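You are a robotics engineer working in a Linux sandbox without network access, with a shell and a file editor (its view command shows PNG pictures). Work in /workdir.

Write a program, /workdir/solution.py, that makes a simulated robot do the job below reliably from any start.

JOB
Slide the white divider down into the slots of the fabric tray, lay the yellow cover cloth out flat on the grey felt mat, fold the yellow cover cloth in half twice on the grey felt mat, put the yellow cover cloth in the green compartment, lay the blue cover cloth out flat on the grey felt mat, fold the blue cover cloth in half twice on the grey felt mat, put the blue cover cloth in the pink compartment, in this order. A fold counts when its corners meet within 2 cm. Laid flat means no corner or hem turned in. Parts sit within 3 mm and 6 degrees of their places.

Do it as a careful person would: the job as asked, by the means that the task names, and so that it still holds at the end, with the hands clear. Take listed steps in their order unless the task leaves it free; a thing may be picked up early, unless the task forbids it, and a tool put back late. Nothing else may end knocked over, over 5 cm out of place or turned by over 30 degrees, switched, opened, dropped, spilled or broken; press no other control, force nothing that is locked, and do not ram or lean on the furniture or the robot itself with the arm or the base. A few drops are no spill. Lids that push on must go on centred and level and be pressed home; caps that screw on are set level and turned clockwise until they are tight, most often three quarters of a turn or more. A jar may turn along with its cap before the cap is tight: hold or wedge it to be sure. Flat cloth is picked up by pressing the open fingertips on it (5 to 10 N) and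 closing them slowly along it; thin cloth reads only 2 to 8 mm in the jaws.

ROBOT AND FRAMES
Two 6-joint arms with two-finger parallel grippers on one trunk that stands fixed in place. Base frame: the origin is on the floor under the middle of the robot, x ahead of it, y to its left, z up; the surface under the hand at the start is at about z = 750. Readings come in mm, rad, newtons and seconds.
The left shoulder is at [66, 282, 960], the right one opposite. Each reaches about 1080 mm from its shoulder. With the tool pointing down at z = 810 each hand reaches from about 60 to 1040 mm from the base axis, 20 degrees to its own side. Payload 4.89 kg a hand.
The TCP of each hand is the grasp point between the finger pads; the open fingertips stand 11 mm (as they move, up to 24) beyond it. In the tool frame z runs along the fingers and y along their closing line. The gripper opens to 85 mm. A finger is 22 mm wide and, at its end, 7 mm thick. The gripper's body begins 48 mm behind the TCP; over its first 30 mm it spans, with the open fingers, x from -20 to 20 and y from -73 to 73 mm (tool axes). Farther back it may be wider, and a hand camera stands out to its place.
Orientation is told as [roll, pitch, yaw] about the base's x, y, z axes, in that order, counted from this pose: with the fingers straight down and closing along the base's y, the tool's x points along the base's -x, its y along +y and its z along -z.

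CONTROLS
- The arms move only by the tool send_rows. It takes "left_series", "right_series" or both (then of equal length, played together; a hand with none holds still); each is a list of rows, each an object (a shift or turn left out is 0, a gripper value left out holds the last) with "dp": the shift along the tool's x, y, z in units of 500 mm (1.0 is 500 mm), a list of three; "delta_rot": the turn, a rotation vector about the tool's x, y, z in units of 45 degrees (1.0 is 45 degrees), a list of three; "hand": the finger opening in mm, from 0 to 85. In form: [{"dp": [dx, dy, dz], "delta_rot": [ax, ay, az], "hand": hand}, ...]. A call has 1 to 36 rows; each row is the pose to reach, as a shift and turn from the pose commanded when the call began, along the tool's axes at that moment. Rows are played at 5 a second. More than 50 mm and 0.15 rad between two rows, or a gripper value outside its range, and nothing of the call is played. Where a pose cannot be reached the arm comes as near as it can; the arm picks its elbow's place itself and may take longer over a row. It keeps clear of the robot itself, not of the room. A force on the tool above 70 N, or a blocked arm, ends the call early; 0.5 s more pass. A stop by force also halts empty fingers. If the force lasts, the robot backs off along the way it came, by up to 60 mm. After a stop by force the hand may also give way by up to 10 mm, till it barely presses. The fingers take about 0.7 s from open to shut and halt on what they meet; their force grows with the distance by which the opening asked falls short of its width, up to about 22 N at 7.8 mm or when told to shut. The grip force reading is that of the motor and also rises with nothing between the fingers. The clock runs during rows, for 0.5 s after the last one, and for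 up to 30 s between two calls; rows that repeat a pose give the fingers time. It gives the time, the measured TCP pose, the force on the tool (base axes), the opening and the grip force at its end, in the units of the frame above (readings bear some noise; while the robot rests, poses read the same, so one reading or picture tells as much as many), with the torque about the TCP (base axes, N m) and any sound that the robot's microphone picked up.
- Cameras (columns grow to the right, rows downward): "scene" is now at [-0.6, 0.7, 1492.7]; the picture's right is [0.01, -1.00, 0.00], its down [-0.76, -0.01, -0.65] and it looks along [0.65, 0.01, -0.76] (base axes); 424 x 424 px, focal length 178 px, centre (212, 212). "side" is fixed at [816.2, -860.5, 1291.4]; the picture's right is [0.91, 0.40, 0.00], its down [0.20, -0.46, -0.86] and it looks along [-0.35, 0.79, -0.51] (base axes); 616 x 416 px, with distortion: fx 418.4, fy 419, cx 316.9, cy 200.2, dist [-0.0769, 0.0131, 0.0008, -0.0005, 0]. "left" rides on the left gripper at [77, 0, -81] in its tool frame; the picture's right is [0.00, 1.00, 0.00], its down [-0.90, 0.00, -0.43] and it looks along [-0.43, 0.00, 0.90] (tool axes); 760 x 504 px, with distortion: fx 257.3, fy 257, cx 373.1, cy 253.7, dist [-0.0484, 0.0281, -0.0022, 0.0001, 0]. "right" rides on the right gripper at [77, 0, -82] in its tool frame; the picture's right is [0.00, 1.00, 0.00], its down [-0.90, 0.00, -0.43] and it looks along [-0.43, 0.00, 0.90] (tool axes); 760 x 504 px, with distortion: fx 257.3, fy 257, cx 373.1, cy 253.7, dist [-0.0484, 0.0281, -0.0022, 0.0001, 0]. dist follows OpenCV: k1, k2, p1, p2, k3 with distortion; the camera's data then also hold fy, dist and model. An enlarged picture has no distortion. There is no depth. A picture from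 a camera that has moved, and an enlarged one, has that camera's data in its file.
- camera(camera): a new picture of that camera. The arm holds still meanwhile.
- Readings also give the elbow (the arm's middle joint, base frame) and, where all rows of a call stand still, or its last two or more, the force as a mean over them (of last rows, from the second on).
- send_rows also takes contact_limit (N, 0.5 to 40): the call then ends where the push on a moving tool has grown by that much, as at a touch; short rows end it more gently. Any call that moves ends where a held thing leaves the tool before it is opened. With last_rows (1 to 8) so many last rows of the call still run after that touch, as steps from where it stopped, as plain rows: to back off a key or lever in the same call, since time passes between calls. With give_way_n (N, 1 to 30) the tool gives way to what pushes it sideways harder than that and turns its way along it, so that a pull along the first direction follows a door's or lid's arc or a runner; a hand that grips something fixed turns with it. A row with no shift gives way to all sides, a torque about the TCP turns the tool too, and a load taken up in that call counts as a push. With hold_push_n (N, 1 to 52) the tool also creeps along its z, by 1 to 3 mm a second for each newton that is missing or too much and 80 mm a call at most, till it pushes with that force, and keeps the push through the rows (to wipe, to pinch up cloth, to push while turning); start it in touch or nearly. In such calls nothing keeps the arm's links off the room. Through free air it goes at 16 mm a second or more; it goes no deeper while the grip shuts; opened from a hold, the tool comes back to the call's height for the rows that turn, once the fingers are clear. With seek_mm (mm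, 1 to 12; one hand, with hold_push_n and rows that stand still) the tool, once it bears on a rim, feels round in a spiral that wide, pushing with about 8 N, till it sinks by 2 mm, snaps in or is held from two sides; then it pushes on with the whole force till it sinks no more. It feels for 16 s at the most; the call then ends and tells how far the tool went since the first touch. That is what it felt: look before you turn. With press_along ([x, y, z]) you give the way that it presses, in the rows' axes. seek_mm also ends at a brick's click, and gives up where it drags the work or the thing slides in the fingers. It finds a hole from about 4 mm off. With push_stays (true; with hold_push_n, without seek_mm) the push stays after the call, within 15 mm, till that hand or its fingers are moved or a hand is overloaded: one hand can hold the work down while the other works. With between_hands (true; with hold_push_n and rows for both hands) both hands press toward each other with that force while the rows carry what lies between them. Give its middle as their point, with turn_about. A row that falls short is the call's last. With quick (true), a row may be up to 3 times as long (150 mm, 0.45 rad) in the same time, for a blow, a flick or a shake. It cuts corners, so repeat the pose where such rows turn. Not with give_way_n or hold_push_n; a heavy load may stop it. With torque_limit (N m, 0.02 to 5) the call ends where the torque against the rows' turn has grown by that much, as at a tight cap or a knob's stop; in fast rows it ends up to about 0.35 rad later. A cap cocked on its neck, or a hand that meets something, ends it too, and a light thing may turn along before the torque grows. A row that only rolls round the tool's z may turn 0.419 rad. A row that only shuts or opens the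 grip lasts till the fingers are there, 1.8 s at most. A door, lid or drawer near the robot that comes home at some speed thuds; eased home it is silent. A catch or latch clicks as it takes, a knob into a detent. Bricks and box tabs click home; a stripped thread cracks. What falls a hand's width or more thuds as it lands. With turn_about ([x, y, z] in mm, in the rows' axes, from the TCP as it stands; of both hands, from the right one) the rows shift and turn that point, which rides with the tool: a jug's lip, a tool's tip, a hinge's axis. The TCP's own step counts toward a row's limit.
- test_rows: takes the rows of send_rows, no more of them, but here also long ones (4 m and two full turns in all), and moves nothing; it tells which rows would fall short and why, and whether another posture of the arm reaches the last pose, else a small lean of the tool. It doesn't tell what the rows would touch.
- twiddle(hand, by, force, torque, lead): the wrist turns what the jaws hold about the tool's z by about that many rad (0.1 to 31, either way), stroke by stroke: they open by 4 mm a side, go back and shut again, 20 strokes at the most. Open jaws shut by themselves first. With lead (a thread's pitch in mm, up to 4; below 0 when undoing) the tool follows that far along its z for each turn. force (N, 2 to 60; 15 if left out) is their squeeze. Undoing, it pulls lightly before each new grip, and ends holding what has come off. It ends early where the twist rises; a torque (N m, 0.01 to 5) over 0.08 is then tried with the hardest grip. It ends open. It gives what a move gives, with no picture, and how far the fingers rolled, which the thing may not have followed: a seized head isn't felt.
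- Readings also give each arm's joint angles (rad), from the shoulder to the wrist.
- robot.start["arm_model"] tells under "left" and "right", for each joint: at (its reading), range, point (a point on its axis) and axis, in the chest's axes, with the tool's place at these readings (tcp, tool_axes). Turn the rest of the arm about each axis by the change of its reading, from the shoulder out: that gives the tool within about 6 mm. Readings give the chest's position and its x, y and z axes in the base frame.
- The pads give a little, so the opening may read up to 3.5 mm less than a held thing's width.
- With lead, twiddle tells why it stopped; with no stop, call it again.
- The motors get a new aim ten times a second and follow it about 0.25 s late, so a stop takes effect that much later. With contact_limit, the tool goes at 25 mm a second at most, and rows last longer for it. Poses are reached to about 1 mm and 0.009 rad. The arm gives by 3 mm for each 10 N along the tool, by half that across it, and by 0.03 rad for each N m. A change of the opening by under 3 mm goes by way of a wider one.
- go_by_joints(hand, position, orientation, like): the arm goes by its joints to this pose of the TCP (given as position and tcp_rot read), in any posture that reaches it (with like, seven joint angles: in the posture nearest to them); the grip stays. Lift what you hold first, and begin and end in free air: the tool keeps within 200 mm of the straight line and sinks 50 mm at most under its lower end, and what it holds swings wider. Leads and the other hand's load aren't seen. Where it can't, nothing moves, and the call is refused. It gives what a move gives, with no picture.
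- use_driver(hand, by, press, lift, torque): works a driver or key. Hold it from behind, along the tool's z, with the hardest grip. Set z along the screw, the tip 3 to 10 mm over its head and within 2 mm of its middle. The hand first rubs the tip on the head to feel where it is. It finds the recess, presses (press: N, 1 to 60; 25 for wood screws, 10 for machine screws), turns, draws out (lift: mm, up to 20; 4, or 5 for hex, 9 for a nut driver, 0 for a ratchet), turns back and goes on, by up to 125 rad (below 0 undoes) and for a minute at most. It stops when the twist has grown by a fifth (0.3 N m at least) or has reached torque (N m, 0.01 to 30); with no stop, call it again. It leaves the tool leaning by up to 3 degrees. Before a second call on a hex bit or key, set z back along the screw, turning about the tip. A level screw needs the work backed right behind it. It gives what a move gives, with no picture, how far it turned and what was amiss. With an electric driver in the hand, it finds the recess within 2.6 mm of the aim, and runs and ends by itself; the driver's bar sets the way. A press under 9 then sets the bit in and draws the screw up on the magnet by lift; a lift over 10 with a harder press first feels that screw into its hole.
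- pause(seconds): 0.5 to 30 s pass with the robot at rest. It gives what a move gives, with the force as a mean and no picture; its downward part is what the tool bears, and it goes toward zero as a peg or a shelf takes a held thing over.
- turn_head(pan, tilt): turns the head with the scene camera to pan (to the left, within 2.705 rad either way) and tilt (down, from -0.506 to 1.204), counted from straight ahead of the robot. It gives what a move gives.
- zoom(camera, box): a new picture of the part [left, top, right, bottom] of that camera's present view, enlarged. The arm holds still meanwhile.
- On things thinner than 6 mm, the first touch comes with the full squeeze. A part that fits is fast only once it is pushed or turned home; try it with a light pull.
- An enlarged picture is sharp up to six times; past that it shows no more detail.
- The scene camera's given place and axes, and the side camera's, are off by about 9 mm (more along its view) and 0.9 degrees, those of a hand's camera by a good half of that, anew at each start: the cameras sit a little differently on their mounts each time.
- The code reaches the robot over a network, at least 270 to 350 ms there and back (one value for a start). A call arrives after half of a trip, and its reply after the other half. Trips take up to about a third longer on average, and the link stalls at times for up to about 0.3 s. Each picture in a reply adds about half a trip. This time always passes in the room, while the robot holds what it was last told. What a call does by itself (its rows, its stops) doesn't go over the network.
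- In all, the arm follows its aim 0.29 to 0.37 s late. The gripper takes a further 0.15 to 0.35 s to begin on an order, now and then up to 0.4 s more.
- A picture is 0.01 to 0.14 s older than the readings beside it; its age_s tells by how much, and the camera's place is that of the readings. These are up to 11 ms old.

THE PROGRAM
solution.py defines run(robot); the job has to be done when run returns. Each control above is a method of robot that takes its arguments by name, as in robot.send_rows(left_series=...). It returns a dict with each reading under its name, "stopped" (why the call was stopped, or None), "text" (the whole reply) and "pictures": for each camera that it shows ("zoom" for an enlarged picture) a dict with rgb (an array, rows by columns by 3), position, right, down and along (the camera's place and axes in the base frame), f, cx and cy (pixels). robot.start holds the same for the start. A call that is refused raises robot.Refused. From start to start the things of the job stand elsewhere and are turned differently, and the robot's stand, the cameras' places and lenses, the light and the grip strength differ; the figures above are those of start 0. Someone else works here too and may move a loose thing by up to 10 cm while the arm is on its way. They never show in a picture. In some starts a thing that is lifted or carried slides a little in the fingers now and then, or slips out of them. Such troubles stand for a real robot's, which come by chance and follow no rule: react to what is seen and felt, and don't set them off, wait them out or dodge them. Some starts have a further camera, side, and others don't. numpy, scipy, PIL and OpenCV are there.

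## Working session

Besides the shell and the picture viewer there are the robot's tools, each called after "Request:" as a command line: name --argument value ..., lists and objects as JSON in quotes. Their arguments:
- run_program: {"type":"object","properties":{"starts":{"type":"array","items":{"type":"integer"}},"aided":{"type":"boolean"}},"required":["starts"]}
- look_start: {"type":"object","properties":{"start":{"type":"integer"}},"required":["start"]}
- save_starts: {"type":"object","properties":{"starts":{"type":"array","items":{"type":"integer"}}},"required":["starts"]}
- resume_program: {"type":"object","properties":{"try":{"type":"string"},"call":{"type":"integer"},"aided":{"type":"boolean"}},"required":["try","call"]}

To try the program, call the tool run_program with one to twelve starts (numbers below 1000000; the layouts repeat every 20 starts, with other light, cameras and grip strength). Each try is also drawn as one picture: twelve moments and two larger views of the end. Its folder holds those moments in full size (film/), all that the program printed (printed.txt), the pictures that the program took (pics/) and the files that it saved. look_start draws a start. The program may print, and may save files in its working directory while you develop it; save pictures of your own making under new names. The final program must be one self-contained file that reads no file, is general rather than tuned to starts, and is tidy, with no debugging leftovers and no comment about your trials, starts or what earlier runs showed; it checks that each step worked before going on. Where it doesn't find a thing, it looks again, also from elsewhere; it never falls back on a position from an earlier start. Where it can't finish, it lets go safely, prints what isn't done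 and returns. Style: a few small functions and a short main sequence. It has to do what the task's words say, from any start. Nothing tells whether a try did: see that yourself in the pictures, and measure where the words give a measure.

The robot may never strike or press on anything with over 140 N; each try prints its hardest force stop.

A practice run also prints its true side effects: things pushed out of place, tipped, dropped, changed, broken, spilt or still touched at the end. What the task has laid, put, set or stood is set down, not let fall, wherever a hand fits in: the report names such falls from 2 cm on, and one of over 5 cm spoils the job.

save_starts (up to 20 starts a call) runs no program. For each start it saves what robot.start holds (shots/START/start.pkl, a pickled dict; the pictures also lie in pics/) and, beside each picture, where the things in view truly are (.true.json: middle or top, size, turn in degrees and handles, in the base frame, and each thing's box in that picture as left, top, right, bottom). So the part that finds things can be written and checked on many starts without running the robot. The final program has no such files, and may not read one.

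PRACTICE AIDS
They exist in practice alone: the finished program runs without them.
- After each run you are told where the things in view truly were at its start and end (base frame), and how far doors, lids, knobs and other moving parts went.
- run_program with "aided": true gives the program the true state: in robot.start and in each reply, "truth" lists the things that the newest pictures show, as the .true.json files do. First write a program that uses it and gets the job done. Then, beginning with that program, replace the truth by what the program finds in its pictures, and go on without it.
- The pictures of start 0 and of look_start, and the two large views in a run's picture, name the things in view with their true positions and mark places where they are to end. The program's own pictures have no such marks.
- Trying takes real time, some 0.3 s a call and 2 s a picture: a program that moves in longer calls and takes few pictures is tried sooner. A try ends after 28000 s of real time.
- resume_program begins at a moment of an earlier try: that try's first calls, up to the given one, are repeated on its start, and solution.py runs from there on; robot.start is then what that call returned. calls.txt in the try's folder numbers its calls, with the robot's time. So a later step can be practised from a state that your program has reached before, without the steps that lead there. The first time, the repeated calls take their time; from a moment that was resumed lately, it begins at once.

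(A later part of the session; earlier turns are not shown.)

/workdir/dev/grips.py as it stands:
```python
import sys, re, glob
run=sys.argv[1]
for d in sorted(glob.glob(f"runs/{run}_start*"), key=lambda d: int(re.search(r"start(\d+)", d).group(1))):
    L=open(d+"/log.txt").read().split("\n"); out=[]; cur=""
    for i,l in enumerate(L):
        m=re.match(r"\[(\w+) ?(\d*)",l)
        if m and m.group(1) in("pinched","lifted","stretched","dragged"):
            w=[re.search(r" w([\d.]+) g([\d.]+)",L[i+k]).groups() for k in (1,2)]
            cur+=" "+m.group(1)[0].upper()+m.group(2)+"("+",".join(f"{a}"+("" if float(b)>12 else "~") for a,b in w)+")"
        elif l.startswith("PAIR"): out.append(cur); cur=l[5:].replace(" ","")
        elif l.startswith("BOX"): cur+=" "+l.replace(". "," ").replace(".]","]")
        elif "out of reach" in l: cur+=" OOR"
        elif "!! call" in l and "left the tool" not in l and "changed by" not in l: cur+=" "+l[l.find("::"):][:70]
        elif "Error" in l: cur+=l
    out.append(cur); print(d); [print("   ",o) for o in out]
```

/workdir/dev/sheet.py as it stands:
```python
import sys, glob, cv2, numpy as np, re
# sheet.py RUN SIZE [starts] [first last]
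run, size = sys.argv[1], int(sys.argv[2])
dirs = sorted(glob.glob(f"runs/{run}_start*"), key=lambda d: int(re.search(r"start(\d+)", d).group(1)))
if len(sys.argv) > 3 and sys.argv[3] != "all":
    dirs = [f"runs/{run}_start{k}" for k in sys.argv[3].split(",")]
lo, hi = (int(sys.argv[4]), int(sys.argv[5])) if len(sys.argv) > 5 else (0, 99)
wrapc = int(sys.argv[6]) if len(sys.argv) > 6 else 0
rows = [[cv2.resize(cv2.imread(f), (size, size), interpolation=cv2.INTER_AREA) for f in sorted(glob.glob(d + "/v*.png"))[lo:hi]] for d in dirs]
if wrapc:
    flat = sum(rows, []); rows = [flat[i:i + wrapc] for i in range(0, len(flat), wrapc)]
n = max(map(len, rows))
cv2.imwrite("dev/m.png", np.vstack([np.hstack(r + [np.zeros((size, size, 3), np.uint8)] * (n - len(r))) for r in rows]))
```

Request:
run_program --starts '[0,1,2,3,4,5,6,7,8,9,10,11]' --aided true

```text
start 0: the program ran to its end; ended at 83 s after 37 calls; force stops 0; side effects: none; picture: runs/016_start0/film.png
truly, at the start (base frame, mm): white divider middle [593.0, -469.0, 779.0], turned 9.0 degrees; yellow cover cloth middle [556.0, 307.0, 767.0], its own corners [[517.0, 301.0, 752.0], [540.0, 397.0, 751.0], [505.0, 247.0, 774.0], [600.0, 181.0, 751.0]], 27% lying open; grey felt mat top [625.0, -15.0, 754.0], turned -90.0 degrees; green compartment top [723.0, -315.0, 757.0], turned -90.0 degrees; blue cover cloth middle [750.0, 308.0, 766.0], its own corners [[645.0, 335.0, 751.0], [712.0, 268.0, 751.0], [785.0, 182.0, 751.0], [804.0, 389.0, 751.0]], 35% lying open; pink compartment top [544.0, -315.0, 757.0], turned -90.0 degrees; fabric tray middle [633.0, -315.0, 770.0], turned -90.0 degrees; slotted stand middle [593.0, -469.0, 760.0], turned -81.0 degrees; light switch rocker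 middle [1036.0, 200.0, 1143.0], turned to 7.0 degrees (shut -7.0, open 7.0)
truly, at the end (base frame, mm): white divider middle [593.0, -469.0, 779.0], turned 9.0 degrees; yellow cover cloth middle [556.0, 307.0, 767.0], its own corners [[517.0, 301.0, 752.0], [540.0, 397.0, 751.0], [505.0, 247.0, 774.0], [600.0, 181.0, 751.0]], 27% lying open; grey felt mat top [625.0, -15.0, 754.0], turned -90.0 degrees; green compartment top [723.0, -315.0, 757.0], turned -90.0 degrees; blue cover cloth middle [750.0, 308.0, 766.0], its own corners [[645.0, 335.0, 751.0], [712.0, 268.0, 751.0], [785.0, 182.0, 751.0], [804.0, 389.0, 751.0]], 35% lying open; pink compartment top [544.0, -315.0, 757.0], turned -90.0 degrees; fabric tray middle [633.0, -315.0, 770.0], turned -90.0 degrees; slotted stand middle [593.0, -469.0, 760.0], turned -81.0 degrees
truly, parts that move: light switch rocker turns from -7 (shut) to 7 (open) degrees: 7 at the start, 7 to 7 on the way, 7 at the end

start 1: the program ran to its end; ended at 214 s after 83 calls; force stops 0; side effects: none; picture: runs/016_start1/film.png
truly, at the start (base frame, mm): white divider middle [688.0, -492.0, 779.0], turned -10.0 degrees; yellow cover cloth middle [556.0, 307.0, 767.0], its own corners [[517.0, 301.0, 752.0], [539.0, 397.0, 751.0], [505.0, 247.0, 774.0], [600.0, 182.0, 751.0]], 27% lying open; grey felt mat top [625.0, -15.0, 754.0], turned -90.0 degrees; green compartment top [723.0, -315.0, 757.0], turned -90.0 degrees; blue cover cloth middle [750.0, 308.0, 766.0], its own corners [[645.0, 336.0, 751.0], [712.0, 268.0, 751.0], [785.0, 183.0, 751.0], [804.0, 389.0, 751.0]], 35% lying open; pink compartment top [544.0, -315.0, 757.0], turned -90.0 degrees; fabric tray middle [633.0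, -315.0, 770.0], turned -90.0 degrees; slotted stand middle [688.0, -492.0, 760.0], turned -100.0 degrees
truly, at the end (base frame, mm): white divider middle [688.0, -492.0, 779.0], turned -10.0 degrees; yellow cover cloth middle [556.0, 307.0, 767.0], its own corners [[517.0, 301.0, 752.0], [539.0, 397.0, 751.0], [505.0, 247.0, 774.0], [600.0, 182.0, 751.0]], 27% lying open; grey felt mat top [625.0, -15.0, 754.0], turned -90.0 degrees; green compartment top [723.0, -315.0, 757.0], turned -90.0 degrees; blue cover cloth middle [577.0, 0.0, 757.0], its own corners [[744.0, -79.0, 756.0], [646.0, 171.0, 761.0], [571.0, 67.0, 755.0], [490.0, -166.0, 755.0]], 82% lying open; pink compartment top [544.0, -315.0, 757.0], turned -90.0 degrees; fabric tray middle [633.0, -315.0, 770.0], turned -90.0 degrees
truly, parts that move: light switch rocker turns from -7 (shut) to 7 (open) degrees: 7 at the start, 7 to 7 on the way, 7 at the end; door lever turns from 0 (shut) to 40 (open) degrees: -0 at the start, -0 to -0 on the way, -0 at the end

start 2: the program ran to its end; ended at 84 s after 37 calls; force stops 0; side effects: none; picture: runs/016_start2/film.png
truly, at the start (base frame, mm): white divider middle [615.0, -475.0, 779.0], turned -13.0 degrees; yellow cover cloth middle [556.0, 307.0, 767.0], its own corners [[517.0, 301.0, 752.0], [540.0, 397.0, 751.0], [505.0, 247.0, 774.0], [600.0, 181.0, 751.0]], 27% lying open; grey felt mat top [625.0, -15.0, 754.0], turned -90.0 degrees; green compartment top [723.0, -315.0, 757.0], turned -90.0 degrees; blue cover cloth middle [750.0, 308.0, 766.0], its own corners [[645.0, 335.0, 751.0], [712.0, 268.0, 751.0], [785.0, 182.0, 751.0], [804.0, 389.0, 751.0]], 35% lying open; pink compartment top [544.0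, -315.0, 757.0], turned -90.0 degrees; fabric tray middle [633.0, -315.0, 770.0], turned -90.0 degrees; slotted stand middle [615.0, -475.0, 760.0], turned -103.0 degrees; light switch rocker middle [1036.0, 200.0, 1143.0], turned to 7.0 degrees (shut -7.0, open 7.0)
truly, at the end (base frame, mm): white divider middle [615.0, -475.0, 779.0], turned -13.0 degrees; yellow cover cloth middle [556.0, 307.0, 767.0], its own corners [[517.0, 301.0, 752.0], [540.0, 397.0, 751.0], [505.0, 247.0, 774.0], [600.0, 181.0, 751.0]], 27% lying open; grey felt mat top [625.0, -15.0, 754.0], turned -90.0 degrees; green compartment top [723.0, -315.0, 757.0], turned -90.0 degrees; blue cover cloth middle [750.0, 308.0, 766.0], its own corners [[645.0, 335.0, 751.0], [712.0, 268.0, 751.0], [785.0, 182.0, 751.0], [804.0, 389.0, 751.0]], 35% lying open; pink compartment top [544.0, -315.0, 757.0], turned -90.0 degrees; fabric tray middle [633.0, -315.0, 770.0], turned -90.0 degrees; slotted stand middle [615.0, -475.0, 760.0], turned -103.0 degrees
truly, parts that move: light switch rocker turns from -7 (shut) to 7 (open) degrees: 7 at the start, 7 to 7 on the way, 7 at the end

start 3: the program ran to its end; ended at 239 s after 90 calls; force stops 0; side effects: none; picture: runs/016_start3/film.png
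truly, at the start (base frame, mm): white divider middle [711.0, -483.0, 779.0], turned 28.0 degrees; yellow cover cloth middle [556.0, 307.0, 767.0], its own corners [[517.0, 301.0, 752.0], [540.0, 397.0, 751.0], [505.0, 247.0, 774.0], [600.0, 181.0, 751.0]], 27% lying open; grey felt mat top [625.0, -15.0, 754.0], turned -90.0 degrees; green compartment top [723.0, -315.0, 757.0], turned -90.0 degrees; blue cover cloth middle [750.0, 308.0, 766.0], its own corners [[645.0, 335.0, 751.0], [712.0, 268.0, 751.0], [785.0, 182.0, 751.0], [804.0, 389.0, 751.0]], 35% lying open; pink compartment top [544.0, -315.0, 757.0], turned -90.0 degrees; fabric tray middle [633.0, -315.0, 770.0], turned -90.0 degrees; slotted stand middle [711.0, -483.0, 760.0], turned -62.0 degrees; light switch rocker middle [1036.0, 200.0, 1143.0], turned to 7.0 degrees (shut -7.0, open 7.0)
truly, at the end (base frame, mm): white divider middle [711.0, -483.0, 779.0], turned 28.0 degrees; yellow cover cloth middle [556.0, 307.0, 767.0], its own corners [[517.0, 301.0, 752.0], [540.0, 397.0, 751.0], [505.0, 246.0, 774.0], [600.0, 181.0, 751.0]], 27% lying open; grey felt mat top [625.0, -15.0, 754.0], turned -90.0 degrees; green compartment top [723.0, -315.0, 757.0], turned -90.0 degrees; blue cover cloth middle [605.0, -4.0, 755.0], its own corners [[724.0, 143.0, 756.0], [466.0, 118.0, 765.0], [482.0, -151.0, 757.0], [750.0, -122.0, 755.0]], 99% lying open; pink compartment top [544.0, -315.0, 757.0], turned -90.0 degrees; fabric tray middle [633.0, -315.0, 770.0], turned -90.0 degrees
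truly, parts that move: light switch rocker turns from -7 (shut) to 7 (open) degrees: 7 at the start, 7 to 7 on the way, 7 at the end; door lever turns from 0 (shut) to 40 (open) degrees: -0 at the start, -0 to -0 on the way, -0 at the end

start 4: the program ran to its end; ended at 80 s after 37 calls; force stops 0; side effects: none; picture: runs/016_start4/film.png
truly, at the start (base frame, mm): white divider middle [536.0, -478.0, 779.0], turned -3.0 degrees; yellow cover cloth middle [556.0, 307.0, 767.0], its own corners [[517.0, 301.0, 752.0], [540.0, 397.0, 751.0], [505.0, 247.0, 774.0], [600.0, 181.0, 751.0]], 27% lying open; grey felt mat top [625.0, -15.0, 754.0], turned -90.0 degrees; green compartment top [723.0, -315.0, 757.0], turned -90.0 degrees; blue cover cloth middle [750.0, 308.0, 766.0], its own corners [[645.0, 335.0, 751.0], [712.0, 268.0, 751.0], [785.0, 182.0, 751.0], [804.0, 389.0, 751.0]], 35% lying open; pink compartment top [544.0, -315.0, 757.0], turned -90.0 degrees; fabric tray middle [633.0, -315.0, 770.0], turned -90.0 degrees; slotted stand middle [536.0, -478.0, 760.0], turned -93.0 degrees
truly, at the end (base frame, mm): white divider middle [536.0, -478.0, 779.0], turned -3.0 degrees; yellow cover cloth middle [556.0, 307.0, 767.0], its own corners [[517.0, 301.0, 752.0], [540.0, 397.0, 751.0], [505.0, 247.0, 774.0], [600.0, 181.0, 751.0]], 27% lying open; grey felt mat top [625.0, -15.0, 754.0], turned -90.0 degrees; green compartment top [723.0, -315.0, 757.0], turned -90.0 degrees; blue cover cloth middle [750.0, 308.0, 766.0], its own corners [[645.0, 335.0, 751.0], [712.0, 268.0, 751.0], [785.0, 182.0, 751.0], [804.0, 389.0, 751.0]], 35% lying open; pink compartment top [544.0, -315.0, 757.0], turned -90.0 degrees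; fabric tray middle [633.0, -315.0, 770.0], turned -90.0 degrees; slotted stand middle [536.0, -478.0, 760.0], turned -93.0 degrees

start 5: the program ran to its end; ended at 254 s after 93 calls; force stops 0; side effects: none; picture: runs/016_start5/film.png
truly, at the start (base frame, mm): white divider middle [593.0, -465.0, 779.0], turned -12.0 degrees; yellow cover cloth middle [556.0, 307.0, 767.0], its own corners [[517.0, 301.0, 752.0], [540.0, 397.0, 751.0], [505.0, 247.0, 774.0], [600.0, 181.0, 751.0]], 27% lying open; grey felt mat top [625.0, -15.0, 754.0], turned -90.0 degrees; green compartment top [723.0, -315.0, 757.0], turned -90.0 degrees; blue cover cloth middle [750.0, 308.0, 766.0], its own corners [[645.0, 335.0, 751.0], [712.0, 268.0, 751.0], [785.0, 182.0, 751.0], [804.0, 389.0, 751.0]], 35% lying open; pink compartment top [544.0, -315.0, 757.0], turned -90.0 degrees; fabric tray middle [633.0, -315.0, 770.0], turned -90.0 degrees
truly, at the end (base frame, mm): white divider middle [593.0, -465.0, 779.0], turned -12.0 degrees; yellow cover cloth middle [556.0, 307.0, 767.0], its own corners [[517.0, 301.0, 752.0], [540.0, 397.0, 751.0], [505.0, 247.0, 774.0], [600.0, 181.0, 751.0]], 27% lying open; grey felt mat top [625.0, -15.0, 754.0], turned -90.0 degrees; green compartment top [723.0, -315.0, 757.0], turned -90.0 degrees; blue cover cloth middle [599.0, 21.0, 756.0], its own corners [[702.0, 176.0, 760.0], [461.0, 111.0, 755.0], [493.0, -138.0, 755.0], [746.0, -75.0, 756.0]], 97% lying open; pink compartment top [544.0, -315.0, 757.0], turned -90.0 degrees; fabric tray middle [633.0, -315.0, 770.0], turned -90.0 degrees
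truly, parts that move: light switch rocker turns from -7 (shut) to 7 (open) degrees: 7 at the start, 7 to 7 on the way, 7 at the end; door lever turns from 0 (shut) to 40 (open) degrees: -0 at the start, -0 to -0 on the way, -0 at the end

start 6: the program ran to its end; ended at 297 s after 100 calls; force stops 0; side effects: none; picture: runs/016_start6/film.png
truly, at the start (base frame, mm): white divider middle [673.0, -464.0, 779.0], turned 16.0 degrees; yellow cover cloth middle [556.0, 307.0, 767.0], its own corners [[517.0, 301.0, 752.0], [540.0, 397.0, 751.0], [505.0, 247.0, 774.0], [600.0, 181.0, 751.0]], 27% lying open; grey felt mat top [625.0, -15.0, 754.0], turned -90.0 degrees; green compartment top [723.0, -315.0, 757.0], turned -90.0 degrees; blue cover cloth middle [750.0, 308.0, 766.0], its own corners [[645.0, 335.0, 751.0], [712.0, 268.0, 751.0], [785.0, 182.0, 751.0], [804.0, 389.0, 751.0]], 35% lying open; pink compartment top [544.0, -315.0, 757.0], turned -90.0 degrees; fabric tray middle [633.0, -315.0, 770.0], turned -90.0 degrees; slotted stand middle [673.0, -464.0, 760.0], turned -74.0 degrees; light switch rocker middle [1036.0, 200.0, 1143.0], turned to 7.0 degrees (shut -7.0, open 7.0)
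truly, at the end (base frame, mm): white divider middle [673.0, -464.0, 779.0], turned 16.0 degrees; yellow cover cloth middle [657.0, -17.0, 761.0], its own corners [[760.0, 127.0, 772.0], [772.0, -135.0, 764.0], [573.0, -132.0, 755.0], [505.0, 97.0, 758.0]], 78% lying open; grey felt mat top [625.0, -15.0, 754.0], turned -90.0 degrees; green compartment top [723.0, -315.0, 757.0], turned -90.0 degrees; blue cover cloth middle [750.0, 308.0, 766.0], its own corners [[645.0, 335.0, 751.0], [712.0, 268.0, 751.0], [785.0, 182.0, 751.0], [804.0, 389.0, 751.0]], 35% lying open; pink compartment top [544.0, -315.0, 757.0], turned -90.0 degrees; fabric tray middle [633.0, -315.0, 770.0], turned -90.0 degrees
truly, parts that move: light switch rocker turns from -7 (shut) to 7 (open) degrees: 7 at the start, 7 to 7 on the way, 7 at the end

start 7: the program ran to its end; ended at 231 s after 95 calls; force stops 2, the hardest at 75 N; side effects: none; picture: runs/016_start7/film.png
truly, at the start (base frame, mm): white divider middle [620.0, -488.0, 779.0], turned 6.0 degrees; yellow cover cloth middle [556.0, 307.0, 767.0], its own corners [[517.0, 301.0, 752.0], [540.0, 397.0, 751.0], [505.0, 247.0, 774.0], [600.0, 181.0, 751.0]], 27% lying open; grey felt mat top [625.0, -15.0, 754.0], turned -90.0 degrees; green compartment top [723.0, -315.0, 757.0], turned -90.0 degrees; blue cover cloth middle [750.0, 308.0, 766.0], its own corners [[645.0, 335.0, 751.0], [712.0, 268.0, 751.0], [785.0, 182.0, 751.0], [804.0, 389.0, 751.0]], 35% lying open; pink compartment top [544.0, -315.0, 757.0], turned -90.0 degrees; fabric tray middle [633.0, -315.0, 770.0], turned -90.0 degrees; light switch rocker middle [1036.0, 200.0, 1143.0], turned to 7.0 degrees (shut -7.0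, open 7.0); slotted stand middle [620.0, -488.0, 760.0], turned -84.0 degrees
truly, at the end (base frame, mm): white divider middle [620.0, -488.0, 779.0], turned 6.0 degrees; yellow cover cloth middle [556.0, 307.0, 767.0], its own corners [[517.0, 301.0, 752.0], [540.0, 397.0, 751.0], [505.0, 246.0, 774.0], [600.0, 181.0, 751.0]], 27% lying open; grey felt mat top [625.0, -15.0, 754.0], turned -90.0 degrees; green compartment top [723.0, -315.0, 757.0], turned -90.0 degrees; blue cover cloth middle [695.0, -118.0, 761.0], its own corners [[846.0, -93.0, 751.0], [708.0, -178.0, 755.0], [498.0, -114.0, 757.0], [751.0, -194.0, 757.0]], 40% lying open; pink compartment top [544.0, -315.0, 757.0], turned -90.0 degrees; fabric tray middle [633.0, -315.0, 770.0], turned -90.0 degrees
truly, parts that move: light switch rocker turns from -7 (shut) to 7 (open) degrees: 7 at the start, 7 to 7 on the way, 7 at the end; door lever turns from 0 (shut) to 40 (open) degrees: -0 at the start, -0 to -0 on the way, -0 at the end

start 8: the program ran to its end; ended at 299 s after 99 calls; force stops 0; side effects: none; picture: runs/016_start8/film.png
truly, at the start (base frame, mm): white divider middle [727.0, -492.0, 779.0], turned -39.0 degrees; yellow cover cloth middle [556.0, 307.0, 767.0], its own corners [[517.0, 301.0, 752.0], [540.0, 397.0, 751.0], [505.0, 247.0, 774.0], [600.0, 181.0, 751.0]], 27% lying open; grey felt mat top [625.0, -15.0, 754.0], turned -90.0 degrees; green compartment top [723.0, -315.0, 757.0], turned -90.0 degrees; blue cover cloth middle [750.0, 308.0, 766.0], its own corners [[645.0, 335.0, 751.0], [712.0, 268.0, 751.0], [785.0, 182.0, 751.0], [804.0, 389.0, 751.0]], 35% lying open; pink compartment top [544.0, -315.0, 757.0],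 turned -90.0 degrees; fabric tray middle [633.0, -315.0, 770.0], turned -90.0 degrees; light switch rocker middle [1036.0, 200.0, 1143.0], turned to 7.0 degrees (shut -7.0, open 7.0); slotted stand middle [727.0, -492.0, 760.0], turned -129.0 degrees
truly, at the end (base frame, mm): white divider middle [727.0, -492.0, 779.0], turned -39.0 degrees; yellow cover cloth middle [538.0, -31.0, 761.0], its own corners [[667.0, -14.0, 762.0], [492.0, -161.0, 757.0], [596.0, 15.0, 759.0], [492.0, 133.0, 775.0]], 44% lying open; grey felt mat top [625.0, -15.0, 754.0], turned -90.0 degrees; green compartment top [723.0, -315.0, 757.0], turned -90.0 degrees; blue cover cloth middle [750.0, 308.0, 766.0], its own corners [[645.0, 335.0, 751.0], [712.0, 268.0, 751.0], [785.0, 182.0, 751.0], [804.0, 389.0, 751.0]], 35% lying open; pink compartment top [544.0, -315.0, 757.0], turned -90.0 degrees; fabric tray middle [633.0, -315.0, 770.0], turned -90.0 degrees
truly, parts that move: light switch rocker turns from -7 (shut) to 7 (open) degrees: 7 at the start, 7 to 7 on the way, 7 at the end

start 9: the program ran to its end; ended at 287 s after 101 calls; force stops 0; side effects: none; picture: runs/016_start9/film.png
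truly, at the start (base frame, mm): white divider middle [547.0, -490.0, 779.0], turned 24.0 degrees; yellow cover cloth middle [556.0, 307.0, 767.0], its own corners [[517.0, 301.0, 752.0], [540.0, 397.0, 751.0], [505.0, 247.0, 774.0], [600.0, 181.0, 751.0]], 27% lying open; grey felt mat top [625.0, -15.0, 754.0], turned -90.0 degrees; green compartment top [723.0, -315.0, 757.0], turned -90.0 degrees; blue cover cloth middle [750.0, 308.0, 766.0], its own corners [[645.0, 335.0, 751.0], [712.0, 268.0, 751.0], [785.0, 182.0, 751.0], [804.0, 389.0, 751.0]], 35% lying open; pink compartment top [544.0, -315.0, 757.0], turned -90.0 degrees; fabric tray middle [633.0, -315.0, 770.0], turned -90.0 degrees
truly, at the end (base frame, mm): white divider middle [547.0, -490.0, 779.0], turned 24.0 degrees; yellow cover cloth middle [556.0, 307.0, 767.0], its own corners [[517.0, 301.0, 752.0], [540.0, 397.0, 751.0], [505.0, 247.0, 774.0], [600.0, 181.0, 751.0]], 27% lying open; grey felt mat top [625.0, -15.0, 754.0], turned -90.0 degrees; green compartment top [723.0, -315.0, 757.0], turned -90.0 degrees; blue cover cloth middle [678.0, 7.0, 759.0], its own corners [[605.0, 139.0, 755.0], [529.0, -81.0, 763.0], [782.0, -156.0, 762.0], [730.0, 78.0, 755.0]], 76% lying open; pink compartment top [544.0, -315.0, 757.0], turned -90.0 degrees; fabric tray middle [633.0, -315.0, 770.0], turned -90.0 degrees
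truly, parts that move: light switch rocker turns from -7 (shut) to 7 (open) degrees: 7 at the start, 7 to 7 on the way, 7 at the end

start 10: the program ran to its end; ended at 304 s after 109 calls; force stops 0; side effects: none; picture: runs/016_start10/film.png
truly, at the start (base frame, mm): white divider middle [629.0, -497.0, 779.0], turned 21.0 degrees; yellow cover cloth middle [556.0, 307.0, 767.0], its own corners [[517.0, 301.0, 752.0], [540.0, 397.0, 751.0], [505.0, 247.0, 774.0], [600.0, 181.0, 751.0]], 27% lying open; grey felt mat top [625.0, -15.0, 754.0], turned -90.0 degrees; green compartment top [723.0, -315.0, 757.0], turned -90.0 degrees; blue cover cloth middle [750.0, 308.0, 766.0], its own corners [[645.0, 335.0, 751.0], [712.0, 268.0, 751.0], [785.0, 182.0, 751.0], [804.0, 389.0, 751.0]], 35% lying open; pink compartment top [544.0, -315.0, 757.0], turned -90.0 degrees; fabric tray middle [633.0, -315.0, 770.0], turned -90.0 degrees; slotted stand middle [629.0, -497.0, 760.0], turned -69.0 degrees; light switch rocker middle [1036.0, 200.0, 1143.0], turned to 7.0 degrees (shut -7.0, open 7.0)
truly, at the end (base frame, mm): white divider middle [629.0, -497.0, 779.0], turned 21.0 degrees; yellow cover cloth middle [516.0, -45.0, 773.0], its own corners [[531.0, -97.0, 755.0], [603.0, -21.0, 782.0], [596.0, 36.0, 772.0], [481.0, -93.0, 755.0]], 20% lying open; grey felt mat top [625.0, -15.0, 754.0], turned -90.0 degrees; green compartment top [723.0, -315.0, 757.0], turned -90.0 degrees; blue cover cloth middle [750.0, 308.0, 766.0], its own corners [[645.0, 335.0, 751.0], [712.0, 268.0, 751.0], [785.0, 182.0, 751.0], [804.0, 389.0, 751.0]], 35% lying open; pink compartment top [544.0, -315.0, 757.0], turned -90.0 degrees; fabric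 tray middle [633.0, -315.0, 770.0], turned -90.0 degrees
truly, parts that move: light switch rocker turns from -7 (shut) to 7 (open) degrees: 7 at the start, 7 to 7 on the way, 7 at the end

start 11: the program ran to its end; ended at 295 s after 100 calls; force stops 0; side effects: none; picture: runs/016_start11/film.png
truly, at the start (base frame, mm): white divider middle [610.0, -517.0, 779.0], turned 8.0 degrees; yellow cover cloth middle [556.0, 307.0, 767.0], its own corners [[517.0, 301.0, 752.0], [540.0, 397.0, 751.0], [505.0, 247.0, 774.0], [600.0, 181.0, 751.0]], 27% lying open; grey felt mat top [625.0, -15.0, 754.0], turned -90.0 degrees; green compartment top [723.0, -315.0, 757.0], turned -90.0 degrees; blue cover cloth middle [750.0, 308.0, 766.0], its own corners [[645.0, 335.0, 751.0], [712.0, 268.0, 751.0], [785.0, 182.0, 751.0], [804.0, 389.0, 751.0]], 35% lying open; pink compartment top [544.0, -315.0, 757.0], turned -90.0 degrees; fabric tray middle [633.0, -315.0, 770.0], turned -90.0 degrees; slotted stand middle [610.0, -517.0, 760.0], turned -82.0 degrees; light switch rocker middle [1036.0, 200.0, 1143.0], turned to 7.0 degrees (shut -7.0, open 7.0)
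truly, at the end (base frame, mm): white divider middle [610.0, -517.0, 779.0], turned 8.0 degrees; yellow cover cloth middle [556.0, 307.0, 767.0], its own corners [[517.0, 301.0, 752.0], [540.0, 397.0, 751.0], [505.0, 247.0, 774.0], [600.0, 181.0, 751.0]], 27% lying open; grey felt mat top [625.0, -15.0, 754.0], turned -90.0 degrees; green compartment top [723.0, -315.0, 757.0], turned -90.0 degrees; blue cover cloth middle [544.0, -38.0, 771.0], its own corners [[616.0, -18.0, 755.0], [473.0, -69.0, 755.0], [560.0, -159.0, 755.0], [634.0, -40.0, 755.0]], 27% lying open; pink compartment top [544.0, -315.0, 757.0], turned -90.0 degrees; fabric tray middle [633.0, -315.0, 770.0], turned -90.0 degrees
truly, parts that move: light switch rocker turns from -7 (shut) to 7 (open) degrees: 7 at the start, 7 to 7 on the way, 7 at the end; door lever turns from 0 (shut) to 40 (open) degrees: -0 at the start, -0 to -0 on the way, -0 at the end
```

```bash
cd /workdir; python3 dev/sheet.py 016 220 all 0 6 12 2>/dev/null; python3 dev/sheet.py 016 260 0,1,2,3,4,5; cp dev/m.png dev/m1.png; python3 dev/sheet.py 016 260 6,7,8,9,10,11; python3 dev/grips.py 016
```

```text
runs/016_start0
     OOR OOR OOR OORnumpy.exceptions.AxisError: axis 0 is out of bounds for array of dimension 0
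runs/016_start1
     P(2.1,0.0) L(2.1,0.0) D(2.1,0.0)
    [(132,93),(110,13)]0.53 P(1.5,2.0) L(1.5,2.0) S284(1.5,1.7) D(1.5,1.7)
    [(98,2),(89,1)]0.78 P(2.0,0.1) L(2.0,0.1)
    [(93,3),(87,3)]0.81 P(0.0,1.8) L(0.0,1.8)
    [(100,1),(86,1)]0.82 P(4.3~,0.0) L(1.8,0.0)
    [(81,2),(95,4)]0.82 P(0.0,2.1) L(0.0,2.1)
    [(97,1),(87,1)]0.82
runs/016_start2
     OOR OOR OOR OORnumpy.exceptions.AxisError: axis 0 is out of bounds for array of dimension 0
runs/016_start3
     P(2.2~,0.2) L(2.2~,0.2) D(2.2~,0.2)
    [(140,126),(101,9)]0.67 P(3.9~,3.0~) L(3.3~,2.1) S292(3.3~,2.1) D(3.3~,2.1)
    [(100,5),(87,2)]0.72 P(3.0~,4.4~) L(2.9~,3.5~) S225(2.4~,1.8) D(2.4~,1.8)
    [(87,3),(100,7)]0.94 BOX [275 276] [ 6  1 43  1] [ 6  5 46  5] P(0.1,2.4~) L(0.1,2.4~)
    [(109,12),(90,4)]0.96 BOX [277 277] [ 7 31  3  7] [ 6 34  6  9] P(3.4~,0.2) L(2.1,0.2)
    [(98,5),(91,4)]0.98 BOX [276 278] [ 6 20  1  8] [ 6 25  5  9] P(3.2~,0.1) L(1.5,0.1)
    [(90,7),(94,2)]0.99 BOX [278 276] [6 8 4 8] [ 6 16  6  9]
runs/016_start4
     OOR OOR OOR OORnumpy.exceptions.AxisError: axis 0 is out of bounds for array of dimension 0
runs/016_start5
     P(3.0,0.0) L(3.0,0.0) D(2.3,0.0)
    [(96,4),(84,3)]0.74 P(2.9~,2.5~) L(2.4~,2.5~) S237(2.8~,2.5~) D(2.6~,2.5~)
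    [(129,26),(89,5)]0.94 BOX [277 269] [16 10 30  0] [18 14 29  4] P(2.8~,3.7~) L(1.9~,2.4~) S248(1.9~,2.4~) D(1.9~,2.4~)
    [(141,25),(95,3)]0.97 BOX [276 278] [ 4 27  2 18] [10 27  4 19] P(4.9~,2.4~) L(4.2~,2.4~) S246(1.8,2.4~) D(1.8,2.4~)
    [(97,7),(128,4)]0.97 BOX [278 275] [17  4 28  2] [19 10 28  4] P(1.9~,6.4~) L(1.9~,0.1)
    [(91,7),(148,1)]0.96 BOX [277 273] [24  2 24  2] [25  4 24  3] P(0.0,4.0~) L(0.0,2.4)
    [(130,3),(97,2)]0.97 BOX [277 277] [ 9 31  4 19] [ 9 31  6 21]
runs/016_start6
     P(8.3,0.3) L(7.6,0.3) D(4.7,0.3)
    [(55,4),(96,17)]0.22 P(3.4~,4.5) L(2.8~,4.4) S201(2.8~,4.4) D(2.8~,4.4)
    [(82,10),(86,5)]0.35 P(3.9~,6.5) L(3.3~,3.6) S206(3.3~,3.6) D(3.3~,3.6)
    [(90,0),(129,22)]0.41 P(2.4~,3.8) L(2.4~,3.2) S244(1.6~,3.2) D(1.6~,3.2)
    [(79,5),(93,25)]0.39 P(3.0~,7.7) L(3.0~,3.8) S300(3.0~,3.8) D(3.0~,3.8)
    [(89,0),(69,17)]0.45 P(2.8~,6.7) L(2.8~,3.7~) S239(2.8~,3.7~) D(2.8~,3.7~)
    [(13,8),(89,2)]0.78
runs/016_start7
     P(2.3~,0.2) L(2.3~,0.2) D(2.3~,0.2)
    [(108,118),(41,6)]0.46 P(3.9~,2.3~) L(3.2~,2.5~) S280(3.2~,2.5~) D(3.2~,2.5~)
    [(101,5),(87,1)]0.74 P(2.0~,2.8~) L(2.0~,2.8~) S260(0.1~,2.8~) D(0.1~,2.8~)
    [(114,86),(103,2)]0.41 :: stops so far: 1, the hardest at 75 N | stopped in row 16 (left hand :: stops so far: 1, the hardest at 75 N :: stops so far: 1, the hardest at 75 N :: stops so far: 1, the hardest at 75 N
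    [(115,86),(102,2)]0.41 :: stops so far: 2, the hardest at 75 N | stopped in row 16 (left hand :: stops so far: 2, the hardest at 75 N :: stops so far: 2, the hardest at 75 N :: stops so far: 2, the hardest at 75 N
    [(115,86),(102,3)]0.41 :: stops so far: 2, the hardest at 75 N :: stops so far: 2, the hardest at 75 N :: stops so far: 2, the hardest at 75 N P(2.3,0.0) :: stops so far: 3, the hardest at 75 N | stopped in row 4 (left hand) L(2.3,0.0) :: stops so far: 3, the hardest at 75 N :: stops so far: 3, the hardest at 75 N :: stops so far: 3, the hardest at 75 N
    [(76,12),(43,4)]0.4
runs/016_start8
     P(7.6,0.2) L(5.4,0.2) D(5.1,0.2)
    [(90,0),(88,27)]0.24 P(2.3~,3.7) L(1.9,3.7) S231(1.9,3.7) D(1.6,3.7)
    [(65,0),(100,36)]0.36 P(2.6,4.4~) L(2.6,4.4~) S288(2.6,4.4~) D(2.6,4.4~)
    [(88,0),(99,33)]0.43 P(3.3,3.2) L(3.2,3.2) S191(3.2~,2.9) D(3.2~,2.9)
    [(82,4),(72,38)]0.43 P(3.2,3.6) L(3.2,3.6) S187(3.2,3.6) D(3.2,3.6)
    [(112,20),(65,34)]0.4 P(3.1~,7.2) L(2.9~,6.8) S267(3.1~,3.8) D(2.9~,3.8)
    [(90,1),(74,35)]0.44
runs/016_start9
     P(2.2~,0.0) L(2.2~,0.0) D(2.2~,0.0)
    [(104,7),(144,41)]0.46 P(1.2~,3.8~) L(0.6~,2.9~) S328(0.6~,2.9~) D(0.6~,2.9~)
    [(57,7),(100,49)]0.38 P(1.8,3.5) L(1.8,3.5) S166(1.8,2.8) D(1.8,2.8)
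    [(74,67),(59,4)]0.61 P(4.0~,3.9~) L(4.0~,3.9~) S218(3.5,3.9~) D(3.5,3.9~)
    [(67,66),(23,2)]0.69 P(6.6~,4.5~) L(4.1,3.6~) S246(4.1,3.6~) D(4.1,3.6~)
    [(90,63),(123,24)]0.77 P(7.7~,5.5~) L(6.9~,2.0) S247(6.9~,2.0) D(6.9~,2.0)
    [(101,7),(70,3)]0.76
runs/016_start10
     P(3.6~,0.0) L(3.6~,0.0) D(3.4~,0.0)
    [(93,0),(138,35)]0.36 P(2.5~,4.5) L(2.5~,4.5) S189(2.5~,3.7) D(2.5~,3.7)
    [(56,1),(91,0)]0.69 P(9.0,3.8~) L(9.0,2.5) S247(8.2,2.5) D(8.2,2.5)
    [(85,0),(87,3)]0.96 BOX [274 271] [6 1 3 6] [8 4 6 8] P(2.8~,2.7~) L(2.8~,2.0) S262(2.8~,2.0) D(2.7~,2.0)
    [(90,1),(88,1)]0.98 BOX [275 277] [4 2 1 6] [5 4 4 8] P(3.7~,2.4~) L(2.6~,2.4~) S263(2.6~,2.4~) D(2.6~,1.6)
    [(87,4),(85,3)]0.95 BOX [277 270] [ 0 12  6  1] [ 4 17  7  8] P(1.7,2.8~) L(1.7,2.8~) OOR S56(1.7,2.8~) OOR OOR D(1.7,2.8~) OOR OORTypeError: cannot unpack non-iterable NoneType object
runs/016_start11
     P(2.7~,0.0) L(2.7~,0.0) D(2.7~,0.0)
    [(116,34),(134,53)]0.49 P(4.9~,3.9) L(4.3~,3.9) S274(3.6~,3.9) D(3.0~,3.9)
    [(95,29),(101,2)]0.56 P(2.3~,2.9~) L(2.3~,2.5~) S250(2.3~,1.7) D(2.3~,1.7)
    [(71,16),(73,6)]0.84 P(1.9~,2.4~) L(1.9~,3.0~) S265(1.9~,2.4~) D(1.9~,2.4~)
    [(101,3),(84,2)]0.85 P(3.1~,1.8~) L(3.1~,1.7~) S269(3.1~,1.7~) D(3.1~,1.7~)
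    [(88,0),(86,2)]0.92 BOX [277 255] [ 6 23  2  1] [18 57  3  1] P(2.3~,2.8~) L(2.3~,2.6~) OOR S52(2.3~,2.6~) :: stops so far: 1 | stopped in row 11 (left hand): the arm was blocke OOR D(1.9~,2.6~) :: stops so far: 1 :: stops so far: 2 | stopped in row 4 (left hand): the arm was blocked :: stops so far: 2
    [(77,9),(114,45)]0.27
```

```bash
cd /workdir; head -8 runs/016_start0/log.txt | cut -c1-200; echo; grep -A3 -E "!!|stretched|lifted" runs/016_start10/log.txt | tail -32 | cut -c1-220; echo; grep -B3 -A3 "!!" runs/016_start7/log.txt | grep -v "stops so far: ., the hardest at 75 N$" | tail -40 | cut -c1-220
```

```text
   !! call 23 send_rows :: left hand out of reach, approached as far as the arm can: row 15 (row 15: joint 6 at its end (1 is at the shoulder); short by 9.0 
   !! call 28 send_rows :: left hand out of reach, approached as far as the arm can: row 15 (row 15: joint 6 at its end (1 is at the shoulder); short by 9.0 
   !! call 33 send_rows :: left hand out of reach, approached as far as the arm can: row 15 (row 15: joint 6 at its end (1 is at the shoulder); short by 6.0 
   !! call 36 send_rows :: left hand out of reach, approached as far as the arm can: row 2 (row 2: joint 6 at its end (1 is at the shoulder); short by 4.0 mm
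Traceback (most recent call last):
  File "solution.py", line 651, in run
    fn(Logged(robot))
    ~~^^^^^^^^^^^^^^^

[stretched 262] t=201.6 real=482 stop=stopped in row 6 (left hand): the force on the tool changed by as much as was asked; the commanded pose now lies on the row's line, as far along as the tool got
    l [449.1, 114.3, 1070.1] [0.1, 0.2, 47.3] F[-0.9, -1.0, -0.5] w2.8 g6.2
    r [449.7, -147.8, 1069.0] [-0.2, -0.2, -50.2] F[-0.1, 0.7, -0.2] w2.0 g24.3
[dragged] t=209.4 real=507 stop=None
--
[lifted] t=236.4 real=559 stop=None
    l [510.7, 114.5, 822.4] [0.0, -0.1, -48.6] F[0.6, -0.7, -0.1] w2.6 g3.6
    r [497.7, -142.3, 823.3] [-0.2, -0.2, 48.0] F[-0.6, 0.1, 0.1] w2.4 g3.3
   !! call 79 send_rows :: stopped in row 5 (left hand): the force on the tool changed by as much as was asked; the commanded pose now lies on the row's line
[stretched 263] t=243.7 real=581 stop=stopped in row 5 (left hand): the force on the tool changed by as much as was asked; the commanded pose now lies on the row's line, as far along as the tool got
    l [799.5, 115.7, 1069.6] [-0.1, 0.2, -46.4] F[0.4, -0.9, -0.2] w2.6 g2.7
    r [799.2, -147.2, 1073.2] [0.0, -0.4, 50.5] F[0.4, 0.5, -0.3] w2.4 g2.8
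[dragged] t=251.5 real=601 stop=None
--
[lifted] t=281.3 real=653 stop=None
    l [752.4, -125.9, 822.3] [0.0, -0.1, -43.3] F[-0.4, -0.4, 0.7] w1.7 g25.0
    r [495.0, -133.6, 822.6] [-0.3, -0.3, 45.6] F[0.3, -1.1, -1.1] w2.8 g7.7
   !! call 91 send_rows :: left hand out of reach, approached as far as the arm can: row 6 (row 6: joint 3 at its end (1 is at the shoulder); short by 10.0 m
   !! call 92 send_rows :: stopped in row 12 (right hand): the force on the tool changed by as much as was asked; the commanded pose now lies on the row's li
[stretched 56] t=286.8 real=668 stop=stopped in row 12 (right hand): the force on the tool changed by as much as was asked; the commanded pose now lies on the row's line, as far along as the tool got
    l [750.9, -102.0, 998.0] [0.0, -0.4, -43.3] F[-2.0, 0.4, 0.1] w1.7 g25.0
    r [496.9, -158.1, 1009.6] [-0.3, -0.3, 45.6] F[2.1, 0.4, -0.2] w2.8 g7.6
   !! call 93 send_rows :: right hand out of reach, approached as far as the arm can: row 10 (row 10: the arm would meet the other arm; short by 6.0 mm and 0
   !! call 94 send_rows :: right hand out of reach, approached as far as the arm can: row 4 (row 4: the arm would meet the other arm; short by 17.0 mm and 0.
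[dragged] t=291.5 real=686 stop=None
    l [572.6, -15.0, 1017.4] [-1.2, 2.3, 22.1] F[17.8, 14.0, -5.0] w1.7 g24.9
    r [486.3, -80.0, 1026.3] [-3.2, -1.3, 109.6] F[-19.5, -14.0, 4.4] w2.8 g7.5
   !! call 96 send_rows :: left hand out of reach, approached as far as the arm can: row 3 (row 3: the arm would meet the other arm; short by 13.0 mm and 0.0
   !! call 97 send_rows :: right hand out of reach, approached as far as the arm can: row 13 (row 13: joint 6 at its end (1 is at the shoulder); short by 4.0
Traceback (most recent call last):
  File "solution.py", line 651, in run
    fn(Logged(robot))

[lifted] t=102.5 real=254 stop=None
    l [715.3, 79.9, 824.7] [0.5, 0.1, 8.6] F[0.3, -0.4, 0.1] w3.2 g6.3
    r [625.9, -160.4, 826.1] [-0.1, 0.0, -98.3] F[-1.4, 0.4, -0.6] w2.5 g4.3
   !! call 40 send_rows :: stopped in row 9 (right hand): the force on the tool changed by as much as was asked; the commanded pose now lies on the row's lin
[stretched 280] t=110.5 real=282 stop=stopped in row 9 (right hand): the force on the tool changed by as much as was asked; the commanded pose now lies on the row's line, as far along as the tool got
    l [447.1, 124.4, 1073.0] [-0.3, 0.3, 31.9] F[-0.3, -1.2, 0.0] w3.2 g6.2
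    r [449.6, -155.4, 1070.7] [0.0, 0.2, -75.2] F[0.7, 1.3, -0.2] w2.5 g4.1
--
[lifted] t=144.2 real=358 stop=None
    l [662.7, 159.9, 825.4] [0.2, 0.3, -77.5] F[-1.2, -0.2, -0.3] w2.0 g4.3
    r [551.1, -52.4, 825.9] [0.0, 0.1, 24.1] F[0.5, -0.5, -0.4] w2.8 g8.1
   !! call 53 send_rows :: stopped in row 9 (right hand): the force on the tool changed by as much as was asked; the commanded pose now lies on the row's lin
[stretched 260] t=152.1 real=380 stop=stopped in row 9 (right hand): the force on the tool changed by as much as was asked; the commanded pose now lies on the row's line, as far along as the tool got
    l [799.1, 115.6, 1069.3] [0.1, 0.2, -50.4] F[-0.1, -0.2, -0.1] w0.1 g0.2
    r [801.0, -144.6, 1068.6] [0.4, 0.3, 51.4] F[-0.1, 0.2, -0.1] w2.8 g8.4
--
    r [500.8, -140.2, 800.7] [0.0, 0.0, 51.3] F[0.7, 0.6, 0.0] w2.8 g8.3
   TRUTH look 2 blue [[849, -108, 751], [705, -178, 755], [483, -138, 756], [744, -194, 758]] 0.41 top 779.0 sides [160, 226, 267, 136]
PAIR [(114, 86), (103, 2)] 0.41
   !! call 64 send_rows :: stops so far: 1, the hardest at 75 N | stopped in row 16 (left hand): the force on the tool passed its limit at 75 N (the readings
   TRUTH look 3 blue [[849, -108, 751], [705, -178, 755], [483, -138, 756], [744, -194, 758]] 0.41 top 779.0 sides [160, 226, 267, 136]
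PAIR [(115, 86), (102, 2)] 0.41
   !! call 73 send_rows :: stops so far: 2, the hardest at 75 N | stopped in row 16 (left hand): the force on the tool passed its limit at 75 N (the readings
   TRUTH look 4 blue [[849, -108, 751], [705, -178, 755], [483, -138, 756], [744, -194, 758]] 0.41 top 779.0 sides [160, 226, 267, 136]
PAIR [(115, 86), (102, 3)] 0.41
[pinched] t=217.9 real=499 stop=None
    l [782.3, -68.7, 780.2] [-1.5, 2.1, 73.8] F[-5.58, 24.92, 7.29] w2.3 g23.8
    r [737.9, -179.2, 788.4] [0.4, 1.3, -67.6] F[2.34, -23.4, 9.04] w0.0 g19.7
   !! call 85 send_rows :: stops so far: 3, the hardest at 75 N | stopped in row 4 (left hand): the arm was blocked (hand on the other arm); the commanded po
[lifted] t=219.5 real=506 stop=stopped in row 4 (left hand): the arm was blocked (hand on the other arm); the commanded pose is now the measured one
    l [781.0, -68.5, 792.8] [-0.8, 2.3, 73.9] F[-1.1, 2.4, 0.2] w2.3 g24.1
    r [737.4, -178.1, 802.2] [0.1, 1.8, -68.2] F[0.8, -2.5, 1.7] w0.0 g19.2
   TRUTH look 5 blue [[846, -93, 751], [708, -178, 755], [498, -114, 757], [751, -194, 757]] 0.4 top 779.0 sides [162, 220, 265, 139]
PAIR [(76, 12), (43, 4)] 0.4
```

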